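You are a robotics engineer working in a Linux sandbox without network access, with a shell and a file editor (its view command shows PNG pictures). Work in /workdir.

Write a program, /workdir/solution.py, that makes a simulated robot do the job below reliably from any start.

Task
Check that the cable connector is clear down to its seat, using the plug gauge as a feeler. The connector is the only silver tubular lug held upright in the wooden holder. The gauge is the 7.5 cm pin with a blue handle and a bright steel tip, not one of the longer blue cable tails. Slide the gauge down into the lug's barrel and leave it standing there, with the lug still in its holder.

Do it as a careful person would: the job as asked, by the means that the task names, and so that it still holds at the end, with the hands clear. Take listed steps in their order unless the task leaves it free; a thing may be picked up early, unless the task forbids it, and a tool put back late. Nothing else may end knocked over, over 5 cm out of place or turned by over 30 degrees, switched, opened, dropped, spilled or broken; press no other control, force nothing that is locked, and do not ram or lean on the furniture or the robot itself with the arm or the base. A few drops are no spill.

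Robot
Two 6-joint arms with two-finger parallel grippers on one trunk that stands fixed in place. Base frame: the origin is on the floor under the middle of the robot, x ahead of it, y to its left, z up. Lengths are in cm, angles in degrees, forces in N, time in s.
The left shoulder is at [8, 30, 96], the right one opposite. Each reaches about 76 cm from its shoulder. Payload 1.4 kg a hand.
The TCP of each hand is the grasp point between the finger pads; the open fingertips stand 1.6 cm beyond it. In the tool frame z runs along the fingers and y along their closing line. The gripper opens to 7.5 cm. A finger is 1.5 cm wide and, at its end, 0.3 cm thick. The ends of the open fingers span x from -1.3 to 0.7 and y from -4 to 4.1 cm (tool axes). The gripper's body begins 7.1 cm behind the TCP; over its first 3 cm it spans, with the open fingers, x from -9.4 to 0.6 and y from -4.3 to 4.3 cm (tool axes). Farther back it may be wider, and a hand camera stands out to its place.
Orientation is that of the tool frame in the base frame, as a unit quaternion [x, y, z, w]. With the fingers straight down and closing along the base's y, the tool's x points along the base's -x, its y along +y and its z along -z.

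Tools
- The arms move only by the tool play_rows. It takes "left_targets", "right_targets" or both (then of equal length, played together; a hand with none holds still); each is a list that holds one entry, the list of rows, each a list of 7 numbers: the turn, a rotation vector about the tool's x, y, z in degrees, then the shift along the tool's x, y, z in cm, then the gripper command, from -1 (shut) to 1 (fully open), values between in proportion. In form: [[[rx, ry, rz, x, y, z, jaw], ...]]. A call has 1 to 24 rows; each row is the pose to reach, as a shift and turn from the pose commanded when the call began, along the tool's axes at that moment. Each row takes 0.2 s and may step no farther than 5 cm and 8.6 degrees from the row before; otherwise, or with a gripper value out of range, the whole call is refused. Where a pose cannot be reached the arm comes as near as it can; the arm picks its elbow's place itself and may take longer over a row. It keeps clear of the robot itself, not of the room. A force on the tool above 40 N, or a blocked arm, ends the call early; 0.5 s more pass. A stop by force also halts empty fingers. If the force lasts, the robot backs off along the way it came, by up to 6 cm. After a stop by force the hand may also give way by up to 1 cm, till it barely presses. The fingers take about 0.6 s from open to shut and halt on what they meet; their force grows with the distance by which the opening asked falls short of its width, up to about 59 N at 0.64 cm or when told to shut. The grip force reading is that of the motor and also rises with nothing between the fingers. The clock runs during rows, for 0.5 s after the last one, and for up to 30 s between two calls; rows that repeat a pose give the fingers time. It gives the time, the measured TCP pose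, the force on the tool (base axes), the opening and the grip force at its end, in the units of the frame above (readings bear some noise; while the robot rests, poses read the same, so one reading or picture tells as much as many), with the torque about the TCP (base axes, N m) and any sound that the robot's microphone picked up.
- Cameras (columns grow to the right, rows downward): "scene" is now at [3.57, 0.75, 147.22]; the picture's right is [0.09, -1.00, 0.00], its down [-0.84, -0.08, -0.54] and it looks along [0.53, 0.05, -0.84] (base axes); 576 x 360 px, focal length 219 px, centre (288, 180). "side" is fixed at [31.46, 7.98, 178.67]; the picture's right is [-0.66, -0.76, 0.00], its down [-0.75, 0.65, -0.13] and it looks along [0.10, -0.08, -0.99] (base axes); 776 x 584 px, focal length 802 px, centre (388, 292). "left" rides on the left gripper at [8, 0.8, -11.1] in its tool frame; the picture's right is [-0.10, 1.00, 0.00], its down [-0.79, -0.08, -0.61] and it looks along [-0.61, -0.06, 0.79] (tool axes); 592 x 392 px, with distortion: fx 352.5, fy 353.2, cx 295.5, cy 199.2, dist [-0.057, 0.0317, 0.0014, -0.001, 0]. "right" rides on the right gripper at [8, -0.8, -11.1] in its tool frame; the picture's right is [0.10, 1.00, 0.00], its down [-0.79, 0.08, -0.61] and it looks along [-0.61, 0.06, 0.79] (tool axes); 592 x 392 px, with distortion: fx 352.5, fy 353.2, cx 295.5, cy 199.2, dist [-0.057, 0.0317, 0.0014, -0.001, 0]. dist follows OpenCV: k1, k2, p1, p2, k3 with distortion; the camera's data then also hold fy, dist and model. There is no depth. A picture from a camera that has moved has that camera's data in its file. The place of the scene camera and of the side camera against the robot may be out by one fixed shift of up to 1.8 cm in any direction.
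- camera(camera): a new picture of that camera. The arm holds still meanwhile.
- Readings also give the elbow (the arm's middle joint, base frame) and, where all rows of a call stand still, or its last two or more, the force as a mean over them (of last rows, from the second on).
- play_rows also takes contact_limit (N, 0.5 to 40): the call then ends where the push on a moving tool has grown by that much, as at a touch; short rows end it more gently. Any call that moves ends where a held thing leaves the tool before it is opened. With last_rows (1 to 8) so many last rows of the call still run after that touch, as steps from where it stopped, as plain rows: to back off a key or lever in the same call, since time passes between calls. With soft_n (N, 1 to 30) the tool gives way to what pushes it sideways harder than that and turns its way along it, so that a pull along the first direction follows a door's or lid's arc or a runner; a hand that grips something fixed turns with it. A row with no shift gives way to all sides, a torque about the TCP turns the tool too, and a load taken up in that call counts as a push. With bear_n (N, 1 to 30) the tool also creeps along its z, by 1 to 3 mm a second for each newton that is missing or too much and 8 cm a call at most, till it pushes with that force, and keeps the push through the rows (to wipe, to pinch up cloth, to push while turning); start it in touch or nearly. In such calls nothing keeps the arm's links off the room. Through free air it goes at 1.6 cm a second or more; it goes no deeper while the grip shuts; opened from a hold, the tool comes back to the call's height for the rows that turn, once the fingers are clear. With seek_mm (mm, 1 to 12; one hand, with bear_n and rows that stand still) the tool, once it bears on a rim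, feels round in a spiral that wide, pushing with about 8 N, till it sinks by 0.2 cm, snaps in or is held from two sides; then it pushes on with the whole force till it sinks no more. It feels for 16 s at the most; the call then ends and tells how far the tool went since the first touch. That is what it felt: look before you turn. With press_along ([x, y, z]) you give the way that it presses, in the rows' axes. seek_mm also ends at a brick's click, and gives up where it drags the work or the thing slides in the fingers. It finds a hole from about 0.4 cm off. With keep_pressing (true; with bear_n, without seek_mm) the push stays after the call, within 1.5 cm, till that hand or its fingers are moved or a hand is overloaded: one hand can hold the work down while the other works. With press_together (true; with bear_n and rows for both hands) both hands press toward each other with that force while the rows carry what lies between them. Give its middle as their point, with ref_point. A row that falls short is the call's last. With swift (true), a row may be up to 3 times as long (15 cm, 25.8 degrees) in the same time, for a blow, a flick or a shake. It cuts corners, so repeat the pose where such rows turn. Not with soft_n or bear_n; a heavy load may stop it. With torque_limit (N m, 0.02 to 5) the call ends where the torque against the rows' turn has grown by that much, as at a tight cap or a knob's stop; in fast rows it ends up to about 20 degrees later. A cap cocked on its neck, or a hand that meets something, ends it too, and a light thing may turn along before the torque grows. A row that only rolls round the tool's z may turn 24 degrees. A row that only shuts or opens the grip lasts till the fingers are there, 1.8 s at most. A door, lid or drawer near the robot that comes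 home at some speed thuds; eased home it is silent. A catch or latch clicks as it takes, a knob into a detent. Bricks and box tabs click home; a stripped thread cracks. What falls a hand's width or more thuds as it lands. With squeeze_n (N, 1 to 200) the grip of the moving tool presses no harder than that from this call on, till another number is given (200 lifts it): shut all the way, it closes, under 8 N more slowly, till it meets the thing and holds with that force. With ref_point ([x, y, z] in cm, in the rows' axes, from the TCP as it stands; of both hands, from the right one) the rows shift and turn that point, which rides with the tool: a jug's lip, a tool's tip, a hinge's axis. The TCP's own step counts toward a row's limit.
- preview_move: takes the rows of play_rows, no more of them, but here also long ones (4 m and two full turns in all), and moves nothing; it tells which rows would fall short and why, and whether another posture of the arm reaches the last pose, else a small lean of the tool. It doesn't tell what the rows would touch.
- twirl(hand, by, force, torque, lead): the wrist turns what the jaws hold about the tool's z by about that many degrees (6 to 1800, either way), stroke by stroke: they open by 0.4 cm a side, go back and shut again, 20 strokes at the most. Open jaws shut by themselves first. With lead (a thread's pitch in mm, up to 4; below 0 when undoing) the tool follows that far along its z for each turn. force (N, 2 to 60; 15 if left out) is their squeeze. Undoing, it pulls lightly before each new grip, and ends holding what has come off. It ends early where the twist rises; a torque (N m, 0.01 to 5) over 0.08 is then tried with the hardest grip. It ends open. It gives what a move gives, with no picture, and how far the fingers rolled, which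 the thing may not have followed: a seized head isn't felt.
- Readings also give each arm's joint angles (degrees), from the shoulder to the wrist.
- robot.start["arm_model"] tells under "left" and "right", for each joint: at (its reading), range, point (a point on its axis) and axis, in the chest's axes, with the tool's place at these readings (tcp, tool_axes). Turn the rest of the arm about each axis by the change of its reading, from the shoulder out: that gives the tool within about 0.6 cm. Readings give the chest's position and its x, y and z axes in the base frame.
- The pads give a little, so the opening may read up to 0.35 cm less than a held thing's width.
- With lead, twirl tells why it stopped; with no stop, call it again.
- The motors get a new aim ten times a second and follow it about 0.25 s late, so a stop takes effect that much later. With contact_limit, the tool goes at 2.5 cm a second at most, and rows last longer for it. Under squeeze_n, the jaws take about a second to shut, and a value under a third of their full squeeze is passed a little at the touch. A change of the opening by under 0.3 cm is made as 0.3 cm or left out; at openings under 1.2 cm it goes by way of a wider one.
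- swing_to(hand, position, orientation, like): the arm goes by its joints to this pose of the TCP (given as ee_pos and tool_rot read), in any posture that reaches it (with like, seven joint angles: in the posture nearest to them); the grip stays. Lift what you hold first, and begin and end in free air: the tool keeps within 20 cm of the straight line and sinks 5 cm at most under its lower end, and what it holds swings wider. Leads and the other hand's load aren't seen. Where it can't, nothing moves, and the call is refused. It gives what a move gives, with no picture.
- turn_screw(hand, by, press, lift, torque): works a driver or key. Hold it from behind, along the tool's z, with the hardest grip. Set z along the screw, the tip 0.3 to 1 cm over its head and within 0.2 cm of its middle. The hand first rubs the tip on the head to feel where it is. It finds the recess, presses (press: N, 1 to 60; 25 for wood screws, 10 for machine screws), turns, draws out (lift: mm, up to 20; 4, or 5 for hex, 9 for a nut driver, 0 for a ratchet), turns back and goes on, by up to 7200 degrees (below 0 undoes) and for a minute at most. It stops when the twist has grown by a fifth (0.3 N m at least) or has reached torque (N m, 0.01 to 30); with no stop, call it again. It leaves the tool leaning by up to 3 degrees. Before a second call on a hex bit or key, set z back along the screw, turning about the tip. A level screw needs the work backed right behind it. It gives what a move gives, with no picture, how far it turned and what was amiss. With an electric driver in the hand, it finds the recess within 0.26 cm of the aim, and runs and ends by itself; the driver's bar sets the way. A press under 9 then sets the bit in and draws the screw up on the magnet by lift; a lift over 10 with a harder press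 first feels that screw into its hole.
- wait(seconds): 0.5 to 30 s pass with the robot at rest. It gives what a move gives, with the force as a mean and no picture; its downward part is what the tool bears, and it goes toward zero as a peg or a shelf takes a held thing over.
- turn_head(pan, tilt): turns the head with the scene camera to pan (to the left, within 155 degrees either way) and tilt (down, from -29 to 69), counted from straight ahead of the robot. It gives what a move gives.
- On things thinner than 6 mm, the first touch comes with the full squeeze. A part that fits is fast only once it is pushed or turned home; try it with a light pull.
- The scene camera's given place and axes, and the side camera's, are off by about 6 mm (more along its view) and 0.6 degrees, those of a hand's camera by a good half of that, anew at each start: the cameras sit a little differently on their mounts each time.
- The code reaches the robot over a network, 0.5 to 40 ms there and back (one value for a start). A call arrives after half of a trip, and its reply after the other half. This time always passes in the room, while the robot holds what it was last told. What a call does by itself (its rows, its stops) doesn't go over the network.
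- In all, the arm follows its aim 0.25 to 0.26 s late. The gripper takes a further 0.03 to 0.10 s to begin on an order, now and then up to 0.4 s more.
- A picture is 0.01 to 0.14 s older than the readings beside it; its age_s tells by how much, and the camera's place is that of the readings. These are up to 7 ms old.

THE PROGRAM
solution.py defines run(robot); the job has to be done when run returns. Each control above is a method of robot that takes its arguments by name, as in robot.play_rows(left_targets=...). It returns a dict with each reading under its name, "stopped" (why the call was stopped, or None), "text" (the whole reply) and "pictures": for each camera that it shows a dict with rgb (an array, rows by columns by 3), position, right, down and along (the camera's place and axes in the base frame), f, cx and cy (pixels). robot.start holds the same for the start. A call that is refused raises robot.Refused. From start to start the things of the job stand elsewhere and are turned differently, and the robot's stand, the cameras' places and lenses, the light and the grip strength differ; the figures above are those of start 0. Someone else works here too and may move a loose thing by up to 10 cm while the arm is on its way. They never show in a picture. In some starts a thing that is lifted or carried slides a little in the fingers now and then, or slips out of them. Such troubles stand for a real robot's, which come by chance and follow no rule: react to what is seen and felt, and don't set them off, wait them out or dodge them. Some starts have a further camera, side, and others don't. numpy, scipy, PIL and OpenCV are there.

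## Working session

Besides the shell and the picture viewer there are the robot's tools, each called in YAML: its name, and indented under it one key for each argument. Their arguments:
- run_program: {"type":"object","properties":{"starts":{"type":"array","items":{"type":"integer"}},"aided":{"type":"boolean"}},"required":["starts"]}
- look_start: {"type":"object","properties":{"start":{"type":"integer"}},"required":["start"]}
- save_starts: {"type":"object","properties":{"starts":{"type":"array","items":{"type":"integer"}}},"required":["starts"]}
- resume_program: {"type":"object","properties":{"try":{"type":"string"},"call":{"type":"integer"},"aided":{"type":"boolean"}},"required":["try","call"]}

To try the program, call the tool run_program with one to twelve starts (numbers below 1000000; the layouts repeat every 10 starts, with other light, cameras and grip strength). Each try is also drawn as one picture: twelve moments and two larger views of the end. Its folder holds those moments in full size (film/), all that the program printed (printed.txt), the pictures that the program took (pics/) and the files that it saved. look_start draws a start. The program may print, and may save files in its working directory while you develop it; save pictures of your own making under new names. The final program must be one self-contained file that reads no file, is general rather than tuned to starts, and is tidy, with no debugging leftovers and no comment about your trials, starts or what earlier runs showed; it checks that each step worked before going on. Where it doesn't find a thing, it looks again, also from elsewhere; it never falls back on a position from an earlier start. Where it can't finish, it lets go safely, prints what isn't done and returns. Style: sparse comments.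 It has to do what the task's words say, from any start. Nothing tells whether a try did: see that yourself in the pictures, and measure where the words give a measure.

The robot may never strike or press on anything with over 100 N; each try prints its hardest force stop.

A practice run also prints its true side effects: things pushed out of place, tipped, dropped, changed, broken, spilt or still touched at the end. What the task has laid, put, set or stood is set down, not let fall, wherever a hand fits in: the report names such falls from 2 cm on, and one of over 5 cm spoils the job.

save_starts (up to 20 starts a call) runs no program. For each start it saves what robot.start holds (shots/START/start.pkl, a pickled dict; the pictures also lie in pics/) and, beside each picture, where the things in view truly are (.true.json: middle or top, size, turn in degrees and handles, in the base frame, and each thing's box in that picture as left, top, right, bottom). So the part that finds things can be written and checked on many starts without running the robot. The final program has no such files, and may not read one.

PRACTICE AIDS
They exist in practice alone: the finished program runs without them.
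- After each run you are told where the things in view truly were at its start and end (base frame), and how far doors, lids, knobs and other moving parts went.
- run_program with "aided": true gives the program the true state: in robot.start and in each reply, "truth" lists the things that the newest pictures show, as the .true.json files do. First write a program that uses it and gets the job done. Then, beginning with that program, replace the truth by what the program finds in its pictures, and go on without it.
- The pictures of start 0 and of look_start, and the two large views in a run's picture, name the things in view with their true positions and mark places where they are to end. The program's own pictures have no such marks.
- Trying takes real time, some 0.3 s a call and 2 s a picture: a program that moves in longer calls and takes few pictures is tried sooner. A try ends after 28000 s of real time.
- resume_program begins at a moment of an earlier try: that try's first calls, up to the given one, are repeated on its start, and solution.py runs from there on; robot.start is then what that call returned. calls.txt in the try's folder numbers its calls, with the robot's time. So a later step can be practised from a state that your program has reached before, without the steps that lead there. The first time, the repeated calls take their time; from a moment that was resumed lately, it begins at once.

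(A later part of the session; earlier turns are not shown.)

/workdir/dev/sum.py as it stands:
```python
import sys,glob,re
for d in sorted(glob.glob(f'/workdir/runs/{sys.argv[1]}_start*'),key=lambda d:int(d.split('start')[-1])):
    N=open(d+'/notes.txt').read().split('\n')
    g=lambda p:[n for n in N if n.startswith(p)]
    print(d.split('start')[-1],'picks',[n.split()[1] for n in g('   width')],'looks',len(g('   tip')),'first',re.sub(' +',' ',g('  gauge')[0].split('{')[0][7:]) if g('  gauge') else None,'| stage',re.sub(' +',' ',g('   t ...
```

run_program:
  starts: [1040,2151,3262,4373,5484,6595,7606,8717,9828,10939,123457,654325]

```text
start 1040: the program ran to its end; ended at 156 s after 144 calls; force stops 0; side effects: none; picture: runs/010_start1040/film.png
truly, at the start (base frame, cm): plug gauge middle [47.6, 13.1, 84.5], turned -152.0 degrees; first lug barrel top [52.0, -2.4, 88.7], turned -180.0 degrees; stripped tail middle [50.0, -22.4, 84.6], turned -90.0 degrees; stripped tail middle [55.0, -22.4, 84.6], turned -90.0 degrees; wire brush middle [55.0, 45.0, 86.0], turned -90.0 degrees; lug holder middle [52.0, -5.4, 85.5], turned -180.0 degrees; lug crimper pointer middle [68.0, 21.5, 91.5], turned to 0.0 degrees (shut 0.0, open 240.0); large aluminium cable lug middle [52.0, -2.4, 88.2], turned -180.0 degrees; sleeved joint middle [49.0, -65.0, 85.1], turned -90.0 degrees; sponge middle [77.0, -35.0, 85.6]; sleeved joint middle [55.0, -65.0, 85.1], turned -90.0 degrees; lug crimper release valve middle [64.4, -1.5, 91.4], turned to 90.0 degrees (shut 0.0, open 90.0); lug crimper pump lever middle [67.2, -8.5, 105.4], turned to -0.0 degrees (shut 0.0, open 32.0); lug top drawer middle [61.9, 55.0, 66.3], slid to 0.0 (shut 0.0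, open 36.0); gland top drawer middle [61.9, 5.0, 66.3], slid to 0.0 (shut 0.0, open 36.0); lug crimper die middle [73.0, 4.8, 92.1], slid to 0.0 (shut 0.0, open 4.0)
truly, at the end (base frame, cm): plug gauge middle [52.2, -3.3, 92.3], turned 100.0 degrees; first lug barrel top [52.0, -2.7, 88.7], turned 180.0 degrees; wire brush middle [55.0, 45.0, 86.0], turned -90.0 degrees; stripped tail middle [50.0, -22.4, 84.6], turned -90.0 degrees; stripped tail middle [55.0, -22.4, 84.6], turned -90.0 degrees; sleeved joint middle [49.0, -65.0, 85.1], turned -90.0 degrees; sleeved joint middle [55.0, -65.0, 85.1], turned -90.0 degrees; lug crimper pointer middle [68.0, 21.5, 91.5], turned to 0.0 degrees (shut 0.0, open 240.0); lug holder middle [52.0, -5.4, 85.5], turned 180.0 degrees
truly, parts that move: lug crimper pointer turns from 0 (shut) to 240 (open) degrees: 0 at the start, 0 to 0 on the way, 0 at the end; lug crimper release valve turns from 0 (shut) to 90 (open) degrees: 90 at the start, 90 to 90 on the way, 90 at the end; lug crimper pump lever turns from 0 (shut) to 32 (open) degrees: -0 at the start, -0 to -0 on the way, -0 at the end; lug top drawer slides from 0 (shut) to 360 (open) mm: 0 at the start, 0 to 0 on the way, 0 at the end; gland top drawer slides from 0 (shut) to 360 (open) mm: 0 at the start, 0 to 0 on the way, 0 at the end; lug crimper die slides from 0 (shut) to 40 (open) mm: 0 at the start, 0 to 0 on the way, 0 at the end; gland second drawer slides from 0 (shut) to 360 (open) mm: 0 at the start, 0 to 0 on the way, 0 at the end
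The gauge stands in the lug's barrel, down at the seat.
[]

start 2151: the program ran to its end; ended at 129 s after 119 calls; force stops 0; side effects: none; picture: runs/010_start2151/film.png
truly, at the start (base frame, cm): plug gauge middle [50.7, 19.9, 84.5], turned 94.0 degrees; first lug barrel top [47.0, 4.4, 88.7], turned 180.0 degrees; stripped tail middle [45.0, -15.6, 84.6], turned -90.0 degrees; stripped tail middle [50.0, -15.6, 84.6], turned -90.0 degrees; wire brush middle [50.0, 50.0, 86.0], turned -90.0 degrees; lug crimper pointer middle [63.0, 26.5, 91.5], turned to 0.0 degrees (shut 0.0, open 240.0); large aluminium cable lug middle [47.0, 4.4, 88.2], turned 180.0 degrees; lug holder middle [47.0, 1.4, 85.5], turned -180.0 degrees; sleeved joint middle [50.0, -60.0, 85.1], turned -90.0 degrees; sponge middle [72.0, -30.0, 85.6]; lug crimper release valve middle [59.4, 3.5, 91.4], turned to 90.0 degrees (shut 0.0, open 90.0); gland top drawer middle [56.9, 10.0, 66.3], slid to 0.0 (shut 0.0, open 36.0); lug crimper die middle [68.0, 9.8, 92.1], slid to 0.0 (shut 0.0, open 4.0); lug crimper pump lever middle [62.2, -3.5, 105.4], turned to -0.0 degrees (shut 0.0, open 32.0); lug top drawer middle [56.9, 60.0, 66.3], slid to 0.0 (shut 0.0, open 36.0); cap cupboard left door middle [40.9, -32.6, 44.2], turned to 0.0 degrees (shut 0.0, open 105.0)
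truly, at the end (base frame, cm): plug gauge middle [47.2, 4.4, 92.3], turned -92.0 degrees; first lug barrel top [47.0, 4.3, 88.7], turned -180.0 degrees; wire brush middle [50.0, 50.0, 86.0], turned -90.0 degrees; sleeved joint middle [44.0, -60.0, 85.1], turned -90.0 degrees; sleeved joint middle [50.0, -60.0, 85.1], turned -90.0 degrees; stripped tail middle [45.0, -15.6, 84.6], turned -90.0 degrees; stripped tail middle [50.0, -15.6, 84.6], turned -90.0 degrees; lug crimper pointer middle [63.0, 26.5, 91.5], turned to 0.0 degrees (shut 0.0, open 240.0); large aluminium cable lug middle [47.0, 4.3, 88.2], turned -180.0 degrees
truly, parts that move: lug crimper pointer turns from 0 (shut) to 240 (open) degrees: 0 at the start, 0 to 0 on the way, 0 at the end; lug crimper release valve turns from 0 (shut) to 90 (open) degrees: 90 at the start, 90 to 90 on the way, 90 at the end; gland top drawer slides from 0 (shut) to 360 (open) mm: 0 at the start, 0 to 0 on the way, 0 at the end; lug crimper die slides from 0 (shut) to 40 (open) mm: 0 at the start, 0 to 0 on the way, 0 at the end; lug crimper pump lever turns from 0 (shut) to 32 (open) degrees: -0 at the start, -0 to -0 on the way, -0 at the end; lug top drawer slides from 0 (shut) to 360 (open) mm: 0 at the start, 0 to 0 on the way, 0 at the end; cap cupboard left door turns from 0 (shut) to 105 (open) degrees: 0 at the start, 0 to 0 on the way, 0 at the end; gland second drawer slides from 0 (shut) to 360 (open) mm: 0 at the start, 0 to 0 on the way, 0 at the end
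The gauge stands in the lug's barrel, down at the seat.
[]

start 3262: the program ran to its end; ended at 129 s after 109 calls; force stops 0; side effects: none; picture: runs/010_start3262/film.png
truly, at the start (base frame, cm): plug gauge middle [52.7, 20.2, 84.5], turned 128.0 degrees; first lug barrel top [47.0, 7.5, 88.7], turned -180.0 degrees; stripped tail middle [45.0, -12.5, 84.6], turned -90.0 degrees; wire brush middle [50.0, 50.0, 86.0], turned -90.0 degrees; stripped tail middle [50.0, -12.5, 84.6], turned -90.0 degrees; large aluminium cable lug middle [47.0, 7.5, 88.2], turned -180.0 degrees; lug crimper pointer middle [63.0, 26.5, 91.5], turned to 0.0 degrees (shut 0.0, open 240.0); lug holder middle [47.0, 4.5, 85.5], turned -180.0 degrees; sponge middle [72.0, -30.0, 85.6]; lug crimper release valve middle [59.4, 3.5, 91.4], turned to 90.0 degrees (shut 0.0, open 90.0); gland top drawer middle [56.9, 10.0, 66.3], slid to 0.0 (shut 0.0, open 36.0); lug crimper die middle [68.0, 9.8, 92.1], slid to 0.0 (shut 0.0, open 4.0); lug crimper pump lever middle [62.2, -3.5, 105.4], turned to -0.0 degrees (shut 0.0, open 32.0); lug top drawer middle [56.9, 60.0, 66.3], slid to 0.0 (shut 0.0, open 36.0); cap cupboard left door middle [40.9, -32.6, 44.2], turned to 0.0 degrees (shut 0.0, open 105.0)
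truly, at the end (base frame, cm): plug gauge middle [47.0, 6.6, 92.3], turned 84.0 degrees; first lug barrel top [47.1, 7.2, 88.7], turned 180.0 degrees; wire brush middle [50.0, 50.0, 86.0], turned -90.0 degrees; sleeved joint middle [44.0, -60.0, 85.1], turned -90.0 degrees; sleeved joint middle [50.0, -60.0, 85.1], turned -90.0 degrees; stripped tail middle [45.0, -12.5, 84.6], turned -90.0 degrees; lug crimper pointer middle [63.0, 26.5, 91.5], turned to 0.0 degrees (shut 0.0, open 240.0); stripped tail middle [50.0, -12.5, 84.6], turned -90.0 degrees; large aluminium cable lug middle [47.1, 7.2, 88.2], turned 180.0 degrees; lug holder middle [47.0, 4.5, 85.5], turned 180.0 degrees
truly, parts that move: lug crimper pointer turns from 0 (shut) to 240 (open) degrees: 0 at the start, 0 to 0 on the way, 0 at the end; lug crimper release valve turns from 0 (shut) to 90 (open) degrees: 90 at the start, 90 to 90 on the way, 90 at the end; gland top drawer slides from 0 (shut) to 360 (open) mm: 0 at the start, 0 to 0 on the way, 0 at the end; lug crimper die slides from 0 (shut) to 40 (open) mm: 0 at the start, 0 to 0 on the way, 0 at the end; lug crimper pump lever turns from 0 (shut) to 32 (open) degrees: -0 at the start, -0 to -0 on the way, -0 at the end; lug top drawer slides from 0 (shut) to 360 (open) mm: 0 at the start, 0 to 0 on the way, 0 at the end; cap cupboard left door turns from 0 (shut) to 105 (open) degrees: 0 at the start, 0 to 0 on the way, 0 at the end; gland second drawer slides from 0 (shut) to 360 (open) mm: 0 at the start, 0 to 0 on the way, 0 at the end
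The gauge stands in the lug's barrel, down at the seat.
[]

start 4373: the program ran to its end; ended at 108 s after 98 calls; force stops 0; side effects: none; picture: runs/010_start4373/film.png
truly, at the start (base frame, cm): plug gauge middle [45.3, 3.7, 84.5], turned 137.0 degrees; first lug barrel top [47.0, -26.0, 88.7], turned 180.0 degrees; lug holder middle [47.0, -29.0, 85.5], turned 180.0 degrees; large aluminium cable lug middle [47.0, -26.0, 88.2], turned 180.0 degrees; wire brush middle [50.0, 40.0, 86.0], turned -90.0 degrees; stripped tail middle [45.0, -46.0, 84.6], turned -90.0 degrees; stripped tail middle [50.0, -46.0, 84.6], turned -90.0 degrees; lug crimper release valve middle [59.4, -6.5, 91.4], turned to 90.0 degrees (shut 0.0, open 90.0); lug crimper pump lever middle [62.2, -13.5, 105.4], turned to -0.0 degrees (shut 0.0, open 32.0); sponge middle [72.0, -40.0, 85.6]; lug top drawer middle [56.9, 50.0, 66.3], slid to 0.0 (shut 0.0, open 36.0); sleeved joint middle [44.0, -70.0, 85.1], turned -90.0 degrees; sleeved joint middle [50.0, -70.0, 85.1], turned -90.0 degrees; gland top drawer middle [56.9, 0.0, 66.3], slid to 0.0 (shut 0.0, open 36.0); lug crimper die middle [68.0, -0.2, 92.1], slid to 0.0 (shut 0.0, open 4.0)
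truly, at the end (base frame, cm): plug gauge middle [47.1, -27.3, 92.2], turned 93.0 degrees; first lug barrel top [47.0, -26.4, 88.6], turned 180.0 degrees; stripped tail middle [45.0, -46.0, 84.6], turned -90.0 degrees; large aluminium cable lug middle [47.0, -26.4, 88.2], turned 180.0 degrees; lug holder middle [47.0, -29.0, 85.5], turned 180.0 degrees; wire brush middle [50.0, 40.0, 86.0], turned -90.0 degrees; stripped tail middle [50.0, -46.0, 84.6], turned -90.0 degrees; sleeved joint middle [44.0, -70.0, 85.1], turned -90.0 degrees; sleeved joint middle [50.0, -70.0, 85.1], turned -90.0 degrees; lug crimper pump lever middle [62.2, -13.5, 105.4], turned to -0.0 degrees (shut 0.0, open 32.0); sponge middle [72.0, -40.0, 85.6]
truly, parts that move: lug crimper release valve turns from 0 (shut) to 90 (open) degrees: 90 at the start, 90 to 90 on the way, 90 at the end; lug crimper pump lever turns from 0 (shut) to 32 (open) degrees: -0 at the start, -0 to -0 on the way, -0 at the end; lug top drawer slides from 0 (shut) to 360 (open) mm: 0 at the start, 0 to 0 on the way, 0 at the end; gland top drawer slides from 0 (shut) to 360 (open) mm: 0 at the start, 0 to 0 on the way, 0 at the end; lug crimper die slides from 0 (shut) to 40 (open) mm: 0 at the start, 0 to 0 on the way, 0 at the end; gland second drawer slides from 0 (shut) to 360 (open) mm: 0 at the start, 0 to 0 on the way, 0 at the end; lug crimper pointer turns from 0 (shut) to 240 (open) degrees: 0 at the start, 0 to 0 on the way, 0 at the end
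The gauge stands in the lug's barrel, down at the seat.
[]

start 5484: the program ran to its end; ended at 115 s after 109 calls; force stops 0; side effects: none; picture: runs/010_start5484/film.png
truly, at the start (base frame, cm): plug gauge middle [48.9, -0.3, 84.5], turned -147.0 degrees; first lug barrel top [52.0, -16.4, 88.7], turned 180.0 degrees; stripped tail middle [50.0, -36.4, 84.6], turned -90.0 degrees; lug holder middle [52.0, -19.4, 85.5], turned -180.0 degrees; stripped tail middle [55.0, -36.4, 84.6], turned -90.0 degrees; large aluminium cable lug middle [52.0, -16.4, 88.2], turned 180.0 degrees; wire brush middle [55.0, 45.0, 86.0], turned -90.0 degrees; lug crimper pointer middle [68.0, 21.5, 91.5], turned to 0.0 degrees (shut 0.0, open 240.0); sponge middle [77.0, -35.0, 85.6]; sleeved joint middle [55.0, -65.0, 85.1], turned -90.0 degrees; lug crimper release valve middle [64.4, -1.5, 91.4], turned to 90.0 degrees (shut 0.0, open 90.0); lug crimper pump lever middle [67.2, -8.5, 105.4], turned to -0.0 degrees (shut 0.0, open 32.0); gland top drawer middle [61.9, 5.0, 66.3], slid to 0.0 (shut 0.0, open 36.0); lug top drawer middle [61.9, 55.0, 66.3], slid to 0.0 (shut 0.0, open 36.0); lug crimper die middle [73.0, 4.8, 92.1], slid to 0.0 (shut 0.0, open 4.0)
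truly, at the end (base frame, cm): plug gauge middle [52.2, -17.3, 92.3], turned 90.0 degrees; first lug barrel top [52.0, -16.7, 88.7], turned 180.0 degrees; stripped tail middle [50.0, -36.4, 84.6], turned -90.0 degrees; wire brush middle [55.0, 45.0, 86.0], turned -90.0 degrees; stripped tail middle [55.0, -36.4, 84.6], turned -90.0 degrees; lug holder middle [52.0, -19.4, 85.5], turned 180.0 degrees; large aluminium cable lug middle [52.0, -16.7, 88.2], turned 180.0 degrees; sleeved joint middle [49.0, -65.0, 85.1], turned -90.0 degrees; sleeved joint middle [55.0, -65.0, 85.1], turned -90.0 degrees; lug crimper pointer middle [68.0, 21.5, 91.5], turned to 0.0 degrees (shut 0.0, open 240.0)
truly, parts that move: lug crimper pointer turns from 0 (shut) to 240 (open) degrees: 0 at the start, 0 to 0 on the way, 0 at the end; lug crimper release valve turns from 0 (shut) to 90 (open) degrees: 90 at the start, 90 to 90 on the way, 90 at the end; lug crimper pump lever turns from 0 (shut) to 32 (open) degrees: -0 at the start, -0 to -0 on the way, -0 at the end; gland top drawer slides from 0 (shut) to 360 (open) mm: 0 at the start, 0 to 0 on the way, 0 at the end; lug top drawer slides from 0 (shut) to 360 (open) mm: 0 at the start, 0 to 0 on the way, 0 at the end; lug crimper die slides from 0 (shut) to 40 (open) mm: 0 at the start, 0 to 0 on the way, 0 at the end; gland second drawer slides from 0 (shut) to 360 (open) mm: 0 at the start, 0 to 0 on the way, 0 at the end
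The gauge stands in the lug's barrel, down at the seat.
[]

start 6595: the program ran to its end; ended at 138 s after 117 calls; force stops 0; side effects: none; picture: runs/010_start6595/film.png
truly, at the start (base frame, cm): plug gauge middle [44.4, -5.4, 84.5], turned -91.0 degrees; first lug barrel top [53.4, -13.0, 88.7], turned -180.0 degrees; stripped tail middle [51.4, -33.0, 84.6], turned -90.0 degrees; wire brush middle [50.0, 40.0, 86.0], turned -90.0 degrees; stripped tail middle [56.4, -33.0, 84.6], turned -90.0 degrees; lug holder middle [53.4, -16.0, 85.5], turned -180.0 degrees; large aluminium cable lug middle [53.4, -13.0, 88.2], turned -180.0 degrees; lug crimper pointer middle [63.0, 16.5, 91.5], turned to 0.0 degrees (shut 0.0, open 240.0); lug crimper release valve middle [59.4, -6.5, 91.4], turned to 90.0 degrees (shut 0.0, open 90.0); lug crimper pump lever middle [62.2, -13.5, 105.4], turned to -0.0 degrees (shut 0.0, open 32.0); sponge middle [72.0, -40.0, 85.6]; lug top drawer middle [56.9, 50.0, 66.3], slid to 0.0 (shut 0.0, open 36.0); gland top drawer middle [56.9, 0.0, 66.3], slid to 0.0 (shut 0.0, open 36.0); lug crimper die middle [68.0, -0.2, 92.1], slid to 0.0 (shut 0.0, open 4.0)
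truly, at the end (base frame, cm): plug gauge middle [53.4, -12.1, 92.3], turned -57.0 degrees; first lug barrel top [53.5, -12.7, 88.7], turned 180.0 degrees; wire brush middle [50.0, 40.0, 86.0], turned -90.0 degrees; stripped tail middle [51.4, -33.0, 84.6], turned -90.0 degrees; stripped tail middle [56.4, -33.0, 84.6], turned -90.0 degrees; lug holder middle [53.4, -16.0, 85.5], turned 180.0 degrees; large aluminium cable lug middle [53.5, -12.7, 88.2], turned 180.0 degrees; sleeved joint middle [44.0, -70.0, 85.1], turned -90.0 degrees; sleeved joint middle [50.0, -70.0, 85.1], turned -90.0 degrees; lug crimper pump lever middle [62.2, -13.5, 105.4], turned to -0.0 degrees (shut 0.0, open 32.0); lug crimper pointer middle [63.0, 16.5, 91.5], turned to 0.0 degrees (shut 0.0, open 240.0); sponge middle [72.0, -40.0, 85.6]; lug crimper release valve middle [59.4, -6.5, 91.4], turned to 90.0 degrees (shut 0.0, open 90.0)
truly, parts that move: lug crimper pointer turns from 0 (shut) to 240 (open) degrees: 0 at the start, 0 to 0 on the way, 0 at the end; lug crimper release valve turns from 0 (shut) to 90 (open) degrees: 90 at the start, 90 to 90 on the way, 90 at the end; lug crimper pump lever turns from 0 (shut) to 32 (open) degrees: -0 at the start, -0 to -0 on the way, -0 at the end; lug top drawer slides from 0 (shut) to 360 (open) mm: 0 at the start, 0 to 0 on the way, 0 at the end; gland top drawer slides from 0 (shut) to 360 (open) mm: 0 at the start, 0 to 0 on the way, 0 at the end; lug crimper die slides from 0 (shut) to 40 (open) mm: 0 at the start, 0 to 0 on the way, 0 at the end; gland second drawer slides from 0 (shut) to 360 (open) mm: 0 at the start, 0 to 0 on the way, 0 at the end
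The gauge stands in the lug's barrel, down at the seat.
[]

start 7606: the program ran to its end; ended at 146 s after 136 calls; force stops 0; side effects: none; picture: runs/010_start7606/film.png
truly, at the start (base frame, cm): plug gauge middle [43.5, 5.8, 84.5], turned 101.0 degrees; first lug barrel top [47.0, -14.8, 88.7], turned 180.0 degrees; stripped tail middle [45.0, -34.8, 84.6], turned -90.0 degrees; stripped tail middle [50.0, -34.8, 84.6], turned -90.0 degrees; lug holder middle [47.0, -17.8, 85.5], turned -180.0 degrees; wire brush middle [50.0, 45.0, 86.0], turned -90.0 degrees; large aluminium cable lug middle [47.0, -14.8, 88.2], turned 180.0 degrees; lug crimper pointer middle [63.0, 21.5, 91.5], turned to 0.0 degrees (shut 0.0, open 240.0); sponge middle [72.0, -35.0, 85.6]; lug crimper release valve middle [59.4, -1.5, 91.4], turned to 90.0 degrees (shut 0.0, open 90.0); lug crimper pump lever middle [62.2, -8.5, 105.4], turned to -0.0 degrees (shut 0.0, open 32.0); sleeved joint middle [50.0, -65.0, 85.1], turned -90.0 degrees; gland top drawer middle [56.9, 5.0, 66.3], slid to 0.0 (shut 0.0, open 36.0); lug crimper die middle [68.0, 4.8, 92.1], slid to 0.0 (shut 0.0, open 4.0); lug top drawer middle [56.9, 55.0, 66.3], slid to 0.0 (shut 0.0, open 36.0); cap cupboard left door middle [40.9, -37.6, 44.2], turned to 0.0 degrees (shut 0.0, open 105.0)
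truly, at the end (base frame, cm): plug gauge middle [47.1, -15.8, 92.3], turned 80.0 degrees; first lug barrel top [47.1, -15.1, 88.7], turned 180.0 degrees; stripped tail middle [45.0, -34.8, 84.6], turned -90.0 degrees; wire brush middle [50.0, 45.0, 86.0], turned -90.0 degrees; stripped tail middle [50.0, -34.8, 84.6], turned -90.0 degrees; lug holder middle [47.0, -17.8, 85.5], turned 180.0 degrees; large aluminium cable lug middle [47.1, -15.1, 88.2], turned 180.0 degrees; sleeved joint middle [44.0, -65.0, 85.1], turned -90.0 degrees; sleeved joint middle [50.0, -65.0, 85.1], turned -90.0 degrees; lug crimper pointer middle [63.0, 21.5, 91.5], turned to 0.0 degrees (shut 0.0, open 240.0); lug crimper pump lever middle [62.2, -8.5, 105.4], turned to -0.0 degrees (shut 0.0, open 32.0)
truly, parts that move: lug crimper pointer turns from 0 (shut) to 240 (open) degrees: 0 at the start, 0 to 0 on the way, 0 at the end; lug crimper release valve turns from 0 (shut) to 90 (open) degrees: 90 at the start, 90 to 90 on the way, 90 at the end; lug crimper pump lever turns from 0 (shut) to 32 (open) degrees: -0 at the start, -0 to -0 on the way, -0 at the end; gland top drawer slides from 0 (shut) to 360 (open) mm: 0 at the start, 0 to 0 on the way, 0 at the end; lug crimper die slides from 0 (shut) to 40 (open) mm: 0 at the start, 0 to 0 on the way, 0 at the end; lug top drawer slides from 0 (shut) to 360 (open) mm: 0 at the start, 0 to 0 on the way, 0 at the end; cap cupboard left door turns from 0 (shut) to 105 (open) degrees: 0 at the start, 0 to 0 on the way, 0 at the end; gland second drawer slides from 0 (shut) to 360 (open) mm: 0 at the start, 0 to 0 on the way, 0 at the end
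The gauge stands in the lug's barrel, down at the seat.
[]

start 8717: the program ran to its end; ended at 122 s after 108 calls; force stops 0; side effects: none; picture: runs/010_start8717/film.png
truly, at the start (base frame, cm): plug gauge middle [48.6, 15.5, 84.5], turned -26.0 degrees; first lug barrel top [52.9, -8.0, 88.7], turned -180.0 degrees; stripped tail middle [50.9, -28.0, 84.6], turned -90.0 degrees; wire brush middle [50.0, 45.0, 86.0], turned -90.0 degrees; stripped tail middle [55.9, -28.0, 84.6], turned -90.0 degrees; lug holder middle [52.9, -11.0, 85.5], turned -180.0 degrees; lug crimper pointer middle [63.0, 21.5, 91.5], turned to 0.0 degrees (shut 0.0, open 240.0); large aluminium cable lug middle [52.9, -8.0, 88.2], turned -180.0 degrees; sponge middle [72.0, -35.0, 85.6]; lug crimper release valve middle [59.4, -1.5, 91.4], turned to 90.0 degrees (shut 0.0, open 90.0); sleeved joint middle [44.0, -65.0, 85.1], turned -90.0 degrees; lug crimper pump lever middle [62.2, -8.5, 105.4], turned to -0.0 degrees (shut 0.0, open 32.0); sleeved joint middle [50.0, -65.0, 85.1], turned -90.0 degrees; gland top drawer middle [56.9, 5.0, 66.3], slid to 0.0 (shut 0.0, open 36.0); lug top drawer middle [56.9, 55.0, 66.3], slid to 0.0 (shut 0.0, open 36.0); lug crimper die middle [68.0, 4.8, 92.1], slid to 0.0 (shut 0.0, open 4.0)
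truly, at the end (base frame, cm): plug gauge middle [53.1, -8.1, 92.3], turned 28.0 degrees; first lug barrel top [52.9, -8.0, 88.7], turned 180.0 degrees; wire brush middle [50.0, 45.0, 86.0], turned -90.0 degrees; stripped tail middle [50.9, -28.0, 84.6], turned -90.0 degrees; sleeved joint middle [44.0, -65.0, 85.1], turned -90.0 degrees; stripped tail middle [55.9, -28.0, 84.6], turned -90.0 degrees; sleeved joint middle [50.0, -65.0, 85.1], turned -90.0 degrees; lug crimper pointer middle [63.0, 21.5, 91.5], turned to 0.0 degrees (shut 0.0, open 240.0); lug holder middle [52.9, -11.0, 85.5], turned 180.0 degrees; large aluminium cable lug middle [52.9, -8.0, 88.2], turned 180.0 degrees
truly, parts that move: lug crimper pointer turns from 0 (shut) to 240 (open) degrees: 0 at the start, 0 to 0 on the way, 0 at the end; lug crimper release valve turns from 0 (shut) to 90 (open) degrees: 90 at the start, 90 to 90 on the way, 90 at the end; lug crimper pump lever turns from 0 (shut) to 32 (open) degrees: -0 at the start, -0 to -0 on the way, -0 at the end; gland top drawer slides from 0 (shut) to 360 (open) mm: 0 at the start, 0 to 0 on the way, 0 at the end; lug top drawer slides from 0 (shut) to 360 (open) mm: 0 at the start, 0 to 0 on the way, 0 at the end; lug crimper die slides from 0 (shut) to 40 (open) mm: 0 at the start, 0 to 0 on the way, 0 at the end; cap cupboard left door turns from 0 (shut) to 105 (open) degrees: 0 at the start, 0 to 0 on the way, 0 at the end; gland second drawer slides from 0 (shut) to 360 (open) mm: 0 at the start, 0 to 0 on the way, 0 at the end
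The gauge stands in the lug's barrel, down at the seat.
[]

start 9828: the program ran to its end; ended at 95 s after 76 calls; force stops 0; side effects: none; picture: runs/010_start9828/film.png
truly, at the start (base frame, cm): plug gauge middle [41.6, 21.5, 84.5], turned -73.0 degrees; first lug barrel top [47.0, 2.5, 88.7], turned -180.0 degrees; stripped tail middle [45.0, -17.5, 84.6], turned -90.0 degrees; wire brush middle [50.0, 45.0, 86.0], turned -90.0 degrees; stripped tail middle [50.0, -17.5, 84.6], turned -90.0 degrees; lug crimper pointer middle [63.0, 21.5, 91.5], turned to 0.0 degrees (shut 0.0, open 240.0); large aluminium cable lug middle [47.0, 2.5, 88.2], turned -180.0 degrees; lug holder middle [47.0, -0.5, 85.5], turned -180.0 degrees; sponge middle [72.0, -35.0, 85.6]; lug crimper release valve middle [59.4, -1.5, 91.4], turned to 90.0 degrees (shut 0.0, open 90.0); lug crimper pump lever middle [62.2, -8.5, 105.4], turned to -0.0 degrees (shut 0.0, open 32.0); sleeved joint middle [50.0, -65.0, 85.1], turned -90.0 degrees; gland top drawer middle [56.9, 5.0, 66.3], slid to 0.0 (shut 0.0, open 36.0); lug crimper die middle [68.0, 4.8, 92.1], slid to 0.0 (shut 0.0, open 4.0); lug top drawer middle [56.9, 55.0, 66.3], slid to 0.0 (shut 0.0, open 36.0)
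truly, at the end (base frame, cm): plug gauge middle [47.0, 1.7, 92.3], turned 55.0 degrees; first lug barrel top [47.1, 2.2, 88.7], turned 180.0 degrees; wire brush middle [50.0, 45.0, 86.0], turned -90.0 degrees; stripped tail middle [45.0, -17.5, 84.6], turned -90.0 degrees; sleeved joint middle [44.0, -65.0, 85.1], turned -90.0 degrees; stripped tail middle [50.0, -17.5, 84.6], turned -90.0 degrees; sleeved joint middle [50.0, -65.0, 85.1], turned -90.0 degrees; lug crimper pointer middle [63.0, 21.5, 91.5], turned to 0.0 degrees (shut 0.0, open 240.0); large aluminium cable lug middle [47.1, 2.2, 88.2], turned 180.0 degrees; lug crimper pump lever middle [62.2, -8.5, 105.4], turned to -0.0 degrees (shut 0.0, open 32.0)
truly, parts that move: lug crimper pointer turns from 0 (shut) to 240 (open) degrees: 0 at the start, 0 to 0 on the way, 0 at the end; lug crimper release valve turns from 0 (shut) to 90 (open) degrees: 90 at the start, 90 to 90 on the way, 90 at the end; lug crimper pump lever turns from 0 (shut) to 32 (open) degrees: -0 at the start, -0 to -0 on the way, -0 at the end; gland top drawer slides from 0 (shut) to 360 (open) mm: 0 at the start, 0 to 0 on the way, 0 at the end; lug crimper die slides from 0 (shut) to 40 (open) mm: 0 at the start, 0 to 0 on the way, 0 at the end; lug top drawer slides from 0 (shut) to 360 (open) mm: 0 at the start, 0 to 0 on the way, 0 at the end
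The gauge stands in the lug's barrel, down at the seat.
[]

start 10939: the program ran to its end; ended at 109 s after 93 calls; force stops 0; side effects: none; picture: runs/010_start10939/film.png
truly, at the start (base frame, cm): plug gauge middle [62.8, 4.4, 84.5], turned -176.0 degrees; first lug barrel top [62.0, -5.1, 88.7], turned -180.0 degrees; stripped tail middle [60.0, -25.1, 84.6], turned -90.0 degrees; stripped tail middle [65.0, -25.1, 84.6], turned -90.0 degrees; wire brush middle [65.0, 40.0, 86.0], turned -90.0 degrees; lug holder middle [62.0, -8.1, 85.5], turned -180.0 degrees; large aluminium cable lug middle [62.0, -5.1, 88.2], turned -180.0 degrees; lug crimper release valve middle [74.4, -6.5, 91.4], turned to 90.0 degrees (shut 0.0, open 90.0); lug top drawer middle [71.9, 50.0, 66.3], slid to 0.0 (shut 0.0, open 36.0); lug crimper pump lever middle [77.2, -13.5, 105.4], turned to -0.0 degrees (shut 0.0, open 32.0); sleeved joint middle [59.0, -70.0, 85.1], turned -90.0 degrees
truly, at the end (base frame, cm): plug gauge middle [62.3, -5.2, 92.3], turned 72.0 degrees; first lug barrel top [62.0, -5.1, 88.7], turned -180.0 degrees; stripped tail middle [60.0, -25.1, 84.6], turned -90.0 degrees; wire brush middle [65.0, 40.0, 86.0], turned -90.0 degrees; stripped tail middle [65.0, -25.1, 84.6], turned -90.0 degrees; sleeved joint middle [59.0, -70.0, 85.1], turned -90.0 degrees; insulation strip middle [58.7, 71.0, 87.1], turned -90.0 degrees
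truly, parts that move: lug crimper release valve turns from 0 (shut) to 90 (open) degrees: 90 at the start, 90 to 90 on the way, 90 at the end; lug top drawer slides from 0 (shut) to 360 (open) mm: 0 at the start, 0 to 0 on the way, 0 at the end; lug crimper pump lever turns from 0 (shut) to 32 (open) degrees: -0 at the start, -0 to -0 on the way, -0 at the end; lug crimper die slides from 0 (shut) to 40 (open) mm: 0 at the start, 0 to 0 on the way, 0 at the end; gland top drawer slides from 0 (shut) to 360 (open) mm: 0 at the start, 0 to 0 on the way, 0 at the end; lug crimper pointer turns from 0 (shut) to 240 (open) degrees: 0 at the start, 0 to 0 on the way, 0 at the end; gland second drawer slides from 0 (shut) to 360 (open) mm: 0 at the start, 0 to 0 on the way, 0 at the end
The gauge stands in the lug's barrel, down at the seat.
[]

start 123457: the program ran to its end; ended at 122 s after 109 calls; force stops 0; side effects: none; picture: runs/010_start123457/film.png
truly, at the start (base frame, cm): plug gauge middle [48.6, 15.5, 84.5], turned -26.0 degrees; first lug barrel top [52.9, -8.0, 88.7], turned -180.0 degrees; stripped tail middle [50.9, -28.0, 84.6], turned -90.0 degrees; wire brush middle [50.0, 45.0, 86.0], turned -90.0 degrees; stripped tail middle [55.9, -28.0, 84.6], turned -90.0 degrees; lug holder middle [52.9, -11.0, 85.5], turned -180.0 degrees; lug crimper pointer middle [63.0, 21.5, 91.5], turned to 0.0 degrees (shut 0.0, open 240.0); large aluminium cable lug middle [52.9, -8.0, 88.2], turned -180.0 degrees; sponge middle [72.0, -35.0, 85.6]; lug crimper release valve middle [59.4, -1.5, 91.4], turned to 90.0 degrees (shut 0.0, open 90.0); sleeved joint middle [44.0, -65.0, 85.1], turned -90.0 degrees; lug crimper pump lever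 middle [62.2, -8.5, 105.4], turned to -0.0 degrees (shut 0.0, open 32.0); sleeved joint middle [50.0, -65.0, 85.1], turned -90.0 degrees; gland top drawer middle [56.9, 5.0, 66.3], slid to 0.0 (shut 0.0, open 36.0); lug top drawer middle [56.9, 55.0, 66.3], slid to 0.0 (shut 0.0, open 36.0); lug crimper die middle [68.0, 4.8, 92.1], slid to 0.0 (shut 0.0, open 4.0)
truly, at the end (base frame, cm): plug gauge middle [52.8, -8.8, 92.3], turned 49.0 degrees; first lug barrel top [53.0, -8.3, 88.7], turned 180.0 degrees; wire brush middle [50.0, 45.0, 86.0], turned -90.0 degrees; stripped tail middle [50.9, -28.0, 84.6], turned -90.0 degrees; sleeved joint middle [44.0, -65.0, 85.1], turned -90.0 degrees; stripped tail middle [55.9, -28.0, 84.6], turned -90.0 degrees; sleeved joint middle [50.0, -65.0, 85.1], turned -90.0 degrees; lug crimper pointer middle [63.0, 21.5, 91.5], turned to 0.0 degrees (shut 0.0, open 240.0); lug holder middle [52.9, -11.0, 85.5], turned 180.0 degrees; large aluminium cable lug middle [53.0, -8.3, 88.2], turned 180.0 degrees
truly, parts that move: lug crimper pointer turns from 0 (shut) to 240 (open) degrees: 0 at the start, 0 to 0 on the way, 0 at the end; lug crimper release valve turns from 0 (shut) to 90 (open) degrees: 90 at the start, 90 to 90 on the way, 90 at the end; lug crimper pump lever turns from 0 (shut) to 32 (open) degrees: -0 at the start, -0 to -0 on the way, -0 at the end; gland top drawer slides from 0 (shut) to 360 (open) mm: 0 at the start, 0 to 0 on the way, 0 at the end; lug top drawer slides from 0 (shut) to 360 (open) mm: 0 at the start, 0 to 0 on the way, 0 at the end; lug crimper die slides from 0 (shut) to 40 (open) mm: 0 at the start, 0 to 0 on the way, 0 at the end; cap cupboard left door turns from 0 (shut) to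 105 (open) degrees: 0 at the start, 0 to 0 on the way, 0 at the end; gland second drawer slides from 0 (shut) to 360 (open) mm: 0 at the start, 0 to 0 on the way, 0 at the end
The gauge stands in the lug's barrel, down at the seat.
[]

start 654325: the program ran to its end; ended at 211 s after 164 calls; force stops 0; side effects: none; picture: runs/010_start654325/film.png
truly, at the start (base frame, cm): plug gauge middle [44.4, -5.4, 84.5], turned -91.0 degrees; first lug barrel top [53.4, -13.0, 88.7], turned -180.0 degrees; stripped tail middle [51.4, -33.0, 84.6], turned -90.0 degrees; wire brush middle [50.0, 40.0, 86.0], turned -90.0 degrees; stripped tail middle [56.4, -33.0, 84.6], turned -90.0 degrees; lug holder middle [53.4, -16.0, 85.5], turned -180.0 degrees; large aluminium cable lug middle [53.4, -13.0, 88.2], turned -180.0 degrees; lug crimper pointer middle [63.0, 16.5, 91.5], turned to 0.0 degrees (shut 0.0, open 240.0); lug crimper release valve middle [59.4, -6.5, 91.4], turned to 90.0 degrees (shut 0.0, open 90.0); lug crimper pump lever middle [62.2, -13.5, 105.4], turned to -0.0 degrees (shut 0.0, open 32.0); sponge middle [72.0, -40.0, 85.6]; lug top drawer middle [56.9, 50.0, 66.3], slid to 0.0 (shut 0.0, open 36.0); gland top drawer middle [56.9, 0.0, 66.3], slid to 0.0 (shut 0.0, open 36.0); lug crimper die middle [68.0, -0.2, 92.1], slid to 0.0 (shut 0.0, open 4.0)
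truly, at the end (base frame, cm): plug gauge middle [53.4, -12.1, 92.3], turned -81.0 degrees; first lug barrel top [53.4, -12.7, 88.7], turned 180.0 degrees; wire brush middle [50.0, 40.0, 86.0], turned -90.0 degrees; stripped tail middle [51.4, -33.0, 84.6], turned -90.0 degrees; stripped tail middle [56.4, -33.0, 84.6], turned -90.0 degrees; lug holder middle [53.4, -16.0, 85.5], turned 180.0 degrees; sleeved joint middle [44.0, -70.0, 85.1], turned -90.0 degrees; large aluminium cable lug middle [53.4, -12.7, 88.2], turned 180.0 degrees; sleeved joint middle [50.0, -70.0, 85.1], turned -90.0 degrees; lug crimper pump lever middle [62.2, -13.5, 105.4], turned to -0.0 degrees (shut 0.0, open 32.0); lug crimper pointer middle [63.0, 16.5, 91.5], turned to 0.0 degrees (shut 0.0, open 240.0); sponge middle [72.0, -40.0, 85.6]; lug crimper release valve middle [59.4, -6.5, 91.4], turned to 90.0 degrees (shut 0.0, open 90.0)
truly, parts that move: lug crimper pointer turns from 0 (shut) to 240 (open) degrees: 0 at the start, 0 to 0 on the way, 0 at the end; lug crimper release valve turns from 0 (shut) to 90 (open) degrees: 90 at the start, 90 to 90 on the way, 90 at the end; lug crimper pump lever turns from 0 (shut) to 32 (open) degrees: -0 at the start, -0 to -0 on the way, -0 at the end; lug top drawer slides from 0 (shut) to 360 (open) mm: 0 at the start, 0 to 0 on the way, 0 at the end; gland top drawer slides from 0 (shut) to 360 (open) mm: 0 at the start, 0 to 0 on the way, 0 at the end; lug crimper die slides from 0 (shut) to 40 (open) mm: 0 at the start, 0 to 0 on the way, 0 at the end; gland second drawer slides from 0 (shut) to 360 (open) mm: 0 at the start, 0 to 0 on the way, 0 at the end
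The gauge stands in the lug's barrel, down at the seat.
['TROUBLE the holder has been moved']
```

```bash
cd /workdir; python dev/sum.py 010; grep -vE "sink|settle|blob|track" runs/010_start654325/notes.txt | cut -c1-140; echo; grep -E "   tip|rim" runs/010_start1040/notes.txt | cut -c1-80;  grep -h "watch off" runs/0{09,10}_*/notes.txt | tr -d '[]' | awk '{n=sqrt($3*$3+$4*$4+$5*$5); printf "%.1f\n", n}' | sort -n | uniq -c | tail -12
```

```text
1040 picks ['1.01', '1.01'] looks 11 first  [50.12 12.52 84.58] -155.8  | stage  [ 4.84 -0.06 1.49] lean [2.03 8.97]  [] 0
2151 picks ['1.01', '1.04'] looks 6 first  [51.18 17.57 84.58] 89.9  | stage  [5.19 0.29 1.99] lean [0.77 3.62]  [] 0
3262 picks ['0.94', '1.05'] looks 4 first  [53.8 18.25 84.58] 126.66  | stage  [4.78 0.27 2.6 ] lean [0.56 0.07]  [] 0
4373 picks ['1.04', '1.07'] looks 4 first  [47.13 1.97 84.58] 138.07  | stage  [4.55 2.03 1.32] lean [ 1.58 -1.56]  [] 0
5484 picks ['0.94', '1.09'] looks 6 first  [50.78 0.46 84.58] -144.77  | stage  [4.74 2.42 0.87] lean [ 5.81 -1.59]  [] 0
6595 picks ['1.03', '1.06'] looks 5 first  [45.02 -3.17 84.59] -96.96  | stage  [-4.92 -0.16 2.28] lean [-0.27 -0.53]  [] 0
7606 picks ['1.03', '1.04'] looks 9 first  [43.92 3.59 84.59] 102.86  | stage  [ 4.13 3.55 -0.04] lean [6.31 0.84]  [] 0
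8717 picks ['1.02', '1.05'] looks 4 first  [46.98 15.91 84.59] -25.4  | stage  [4.82 0.46 2.61] lean [ 0.63 -2.55]  [] 0
9828 picks ['0.93'] looks 4 first  [41.39 23.65 84.58] -74.67  | stage  [4.92 0.64 3.13] lean [-4.56 -6.24]  [] 0
10939 picks ['0.9', '1.05'] looks 4 first  [65.63 4.49 84.58] -179.31  | stage  [5.39 1.66 1.34] lean [-2.97 4.28]  [] 0
123457 picks ['1.04', '1.05'] looks 5 first  [47.34 15.9 84.59] -25.07  | stage  [4.27 0.33 2.11] lean [-1.27 -0.35]  [] 0
654325 picks ['1.03', '1.05', '1.05'] looks 6 first  [45.82 -3.24 84.59] -96.98  | stage  [-4.56 -0.55 1.64] lean [1.33 0.98]  ['the holder has been moved'] 2
  overview (array([ 52.29, -18.12,  84.  ]), np.float64(87.05733489990234)) [43.66 -5.95 84.6 ] [ 55.47 -35.11  84.6 ] [ 50.67 -35.14  84.6 
    holder support 0.76
   survey right [ 54.36 -16.58  84.51   0.85   0.56]
    holder support 0.75
   survey left [ 53.85 -16.34  83.33   1.58   0.08]
   insertion left 8.08 -70.0 1.17 [ 0. 70.] [26. 26.] [32. 32.] [2.26 2.89] [0.3  3.92]
   insertion right 7.3 80.0 0.92 [-80. -10.] [20. 20.] [32. 29.] [1.84 2.94] [6.7  0.36]
  gauge [45.82 -3.24 84.59] -96.98 {'left': np.float64(1.07), 'right': np.float64(-3.56)}
   hover sees [44.15 -3.35 83.82] -94.64 tool [45.78 -2.95 89.12]
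  gauge [44.15 -3.35 84.57] -94.64 {'left': np.float64(0.27), 'right': np.float64(-2.9)}
   hover sees [44.69 -1.89 84.75] -95.86 tool [44.34 -3.77 88.99]
   hover sees [44.47 -1.88 84.73] -96.06 tool [44.55 -2.33 88.78]
   width 1.03 z 86.26
   set down [45.04 -0.07 84.57] -45.0 2.01 [ 0.43 -6.4   1.8  -9.2   1.36] 7.5 1043
  gauge [45.04 -0.07 84.57] -45.0 {'left': np.float64(-17.35), 'right': np.float64(2.01)}
   hover sees [45.67  0.18 85.3 ] -45.28 tool [44.93 -0.14 88.93]
   hover sees [45.67  0.15 85.2 ] -45.17 tool [45.62  0.34 88.86]
   width 1.05 z 86.76
   insertion right 7.3 80.0 0.92 [-80. -10.] [20. 20.] [32. 29.] [1.84 2.94] [6.7  0.36]
    holder support 0.72
    watch off [-2.29  0.07 -2.24]
TROUBLE the holder has been moved
    no route right 0.35 [14.72  9.38] [ 4.31 -0.13]
    no route right 0.2 [14.72  9.38] [ 4.31 -0.13]
  overview (array([ 54.13, -16.49,  84.  ]), np.float64(89.94976043701172)) [47.36 -1.54 84.6 ] [ 57.28 -33.41  84.6 ] [ 52.46 -33.49  84.6 
    holder support 0.75
   survey right [ 54.   -15.69  84.55   1.15   0.5 ]
    holder support 0.77
   survey left [ 54.28 -16.02  83.32   1.43   0.07]
   insertion left 8.07 -70.0 1.16 [ 0. 70.] [26. 26.] [32. 32.] [2.26 3.  ] [0.46 3.92]
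   insertion right 7.63 80.0 0.96 [-80. -10.] [20. 20.] [32. 29.] [2.32 2.83] [6.7 0.7]
  gauge [47.55 -0.34 84.59] -43.82 {'left': np.float64(-17.31), 'right': np.float64(1.68)}
   hover sees [46.03  0.73 84.97] -45.17 tool [47.46 -0.4  88.2 ]
   hover sees [45.99  0.57 85.25] -45.04 tool [45.96  0.62 88.41]
   width 1.05 z 86.78
   insertion right 7.63 80.0 0.96 [-80. -10.] [20. 20.] [32. 29.] [2.32 2.83] [6.7 0.7]
    holder support 0.66
    watch off [-1.03 -0.4  -1.94]
    holder support 0.73
    watch off [ 0.09  0.71 -0.26]
   rim [ 2.96 -0.16  7.66] [0.71 1.25]
   tip [-4.56 -0.55  1.64] lean [1.33 0.98] tool [ 53.03 -18.8   99.28]
    holder support 0.75
    watch off [-0.01  0.63 -0.13]
    holder support 0.66
    watch off [-0.27 -0.27 -0.82]
   rim [ 2.99 -0.08  7.67] [1.3  0.43]
   tip [-0.3   0.11  0.76] lean [-2.43 -0.98] tool [ 52.4  -14.19  98.75]
    holder support 0.67
    watch off [-0.2  -0.36 -0.76]
    holder support 0.73
    watch off [ 0.09  0.7  -0.2 ]
   tip [-0.05  0.17  0.51] lean [-1.1   0.21] tool [ 52.39 -14.03  98.55]
    holder support 0.74
    watch off [ 0.04  0.62 -0.17]
    holder support 0.67
    watch off [-0.35 -0.32 -1.  ]
   tip [-0.05 -0.06  0.74] lean [-1.66 -0.21] tool [ 52.56 -14.02  98.77]
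    holder support 0.67
    watch off [-0.22 -0.34 -0.78]
    holder support 0.75
    watch off [ 0.08  0.73 -0.24]
   tip [ 0.32 -0.   -3.06] lean [-0.02 -1.89] tool [ 52.44 -13.82  94.81]
    holder support 0.74
    watch off [ 0.09  0.75 -0.22]
    holder support 0.68
    watch off [-0.24 -0.21 -0.83]
   tip [ 0.42  0.02 -3.14] lean [-7.61 -0.39] tool [ 51.3  -19.22  95.46]

   rim [ 3.08 -0.19  7.67] [0.57 0.98]
   tip [ 4.84 -0.06  1.49] lean [2.03 8.97] tool [53.15  2.47 99.7 ]
   rim [ 3.01 -0.1   7.68] [0.92 0.68]
   tip [ 0.22 -1.65  2.45] lean [-1.02 -2.84] tool [51.78 -2.03 99.28]
   rim [ 2.46 -0.05  8.17] [0.33 0.82]
   tip [-0.18  1.26 -0.18] lean [-0.75  2.32] tool [50.21 -2.23 98.52]
   rim [ 3.07 -0.08  7.7 ] [0.81 0.55]
   tip [-0.2   1.1   1.59] lean [-0.09  1.72] tool [ 50.26  -2.25 100.32]
   rim [ 3.03 -0.08  7.69] [0.55 0.79]
   tip [-0.26  0.2   1.71] lean [0.1  0.15] tool [ 51.35  -2.1  100.22]
   tip [ 0.15 -0.24  0.78] lean [0.45 1.3 ] tool [51.62 -1.89 99.44]
   tip [0.03 0.07 0.09] lean [-0.34  1.86] tool [51.4  -2.04 98.89]
   rim [ 3.05 -0.14  7.67] [0.83 0.66]
   tip [0.06 0.13 1.4 ] lean [0.2  2.42] tool [ 51.37  -2.02 100.04]
   tip [-0.03  0.19  0.79] lean [0.21 1.16] tool [51.41 -2.13 99.47]
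   tip [-0.34  0.04 -3.16] lean [-0.8  -0.34] tool [51.44 -2.14 95.37]
   tip [-0.13  0.03 -3.15] lean [10.88  1.85] tool [52.23  3.39 96.03]
      8 1.1
     18 1.2
     21 1.3
     11 1.4
      3 1.5
      4 1.6
      6 1.7
      1 1.8
      5 1.9
      1 2.0
      3 2.2
      1 3.2
```

```bash
cd /workdir; cat dev/t7.py; cat dev/mont.py; grep -E "track|   tip|settle" runs/010_start1040/notes.txt | tail -42 | head -24
```

```text
exec(open('/workdir/dev/lib.py').read())
ims=[]
for d,ks in (('/workdir/runs/006_start0',(1,3,4,6)),('/workdir/runs/006_start8',(2,3,4,5))):
    L=load(d); cams=[o for n,k,o in L if n=='camera' and k['camera']=='right']
    H=true_holder(startno(d))
    for k in ks:
        S=[]
        for o in cams[2*k:2*k+2]:
            v=mkview(o['pictures']['right']); C=fit_holder(v,H); S.append((v,C))
        S.sort(key=lambda s:s[1][0,3])
        G=track_gauge(S,np.linalg.inv(H)@toolpose(o,'left')@np.linalg.inv(FINAL_GRASPS[0][0]))
        print(place(G,TIP)-RIM,np.degrees(G[:2,0]),[C[:3,3] for v,C in S],[find_mouth(v,C,RIM)[0]-v.project(RIM,C) for v,C in S])
        for v,C in S:
            e=handle_edges(v,np.linalg.inv(G)@C,3)
            ims.append(crop(v,v.project(RIM+4*UP,C),(25,75),4.8,[(v.project(place(G,e.points),C),(0,255,255)),(e.found[e.weight>.5],(0,255,0)),(v.project(place(G,[TIP,TIP*.7]),C),(0,0,255)),(v.project(circle(RIM,.8,8),C),(255,0,255))]))
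mont(ims,8,'/workdir/dev/m1.png')
L=load('/workdir/runs/006_start0'); cams=[o for n,k,o in L if n=='camera' and k['camera']=='right']; H=true_holder(0)
for k in (2,3,4):
    S=[(v,fit_holder(v,H)) for v in [mkview(o['pictures']['right']) for o in cams[2*k:2*k+2]]]
    G=track_gauge(S,np.linalg.inv(H)@toolpose(cams[2*k],'left')@np.linalg.inv(FINAL_GRASPS[0][0]))
    for v,C in S:
        sc=[]
        for PIN_RADIUS in (.22,.24,.26,.28,.3,.32): sc.append(pin_middle(v,np.linalg.inv(G)@C,3.6).score)
        print(np.array(sc))
import sys,cv2,numpy as np
def mont(ims,cols,out,sc=1.0,labels=None):
    h=max(i.shape[0] for i in ims); w=max(i.shape[1] for i in ims)
    rows=(len(ims)+cols-1)//cols
    M=np.zeros((rows*h,cols*w,3),np.uint8)
    for k,i in enumerate(ims):
        i=i.copy()
        if labels: cv2.putText(i,str(labels[k]),(4,16),cv2.FONT_HERSHEY_SIMPLEX,0.55,(0,255,255),1,cv2.LINE_AA)
        M[k//cols*h:k//cols*h+i.shape[0],k%cols*w:k%cols*w+i.shape[1]]=i
    if sc!=1: M=cv2.resize(M,None,fx=sc,fy=sc,interpolation=cv2.INTER_AREA if sc<1 else cv2.INTER_CUBIC)
    cv2.imwrite(out,M)
if __name__=='__main__':
    fs=sys.argv[4:]
    mont([cv2.imread(f) for f in fs],int(sys.argv[2]),sys.argv[1],float(sys.argv[3]),[f[-22:] for f in fs])
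      settle [0.01 0.01 0.31] [ 0.2   0.45 -0.18]
    track [0.84 0.37]
   tip [ 0.22 -1.65  2.45] lean [-1.02 -2.84] tool [51.78 -2.03 99.28]
      settle [0.12 0.02 0.44] [0.19 0.81 0.05]
      settle [-0.03 -0.01  0.27] [0.05 0.7  0.15]
    track [0.67 0.79]
   tip [-0.18  1.26 -0.18] lean [-0.75  2.32] tool [50.21 -2.23 98.52]
      settle [-0.1   0.15 -0.82] [-0.14 -0.23  0.08]
      settle [ 0.06 -0.02 -0.02] [0.12 0.1  0.02]
    track [0.88 0.63]
   tip [-0.2   1.1   1.59] lean [-0.09  1.72] tool [ 50.26  -2.25 100.32]
      settle [-0.21 -0.15  1.44] [ 0.16  1.01 -0.28]
      settle [-0.02 -0.15  0.79] [ 0.16  1.01 -0.28]
      settle [0.08 0.04 0.32] [ 0.    1.08 -0.35]
      settle [0.07 0.   0.13] [ 0.04  1.   -0.18]
    track [0.58 0.82]
   tip [-0.26  0.2   1.71] lean [0.1  0.15] tool [ 51.35  -2.1  100.22]
      settle [-0.09 -0.11  0.38] [-0.07 -0.05  0.05]
      settle [-0.02  0.16  0.12] [-0.17 -0.13 -0.2 ]
      settle [-0.05  0.09 -0.09] [-0.21 -0.38  0.  ]
      settle [ 0.01 -0.02  0.  ] [-0.09 -0.28  0.02]
    track [0.77 0.65]
   tip [ 0.15 -0.24  0.78] lean [0.45 1.3 ] tool [51.62 -1.89 99.44]
      settle [ 0.16  0.   -0.46] [-0.09 -0.28  0.02]
```

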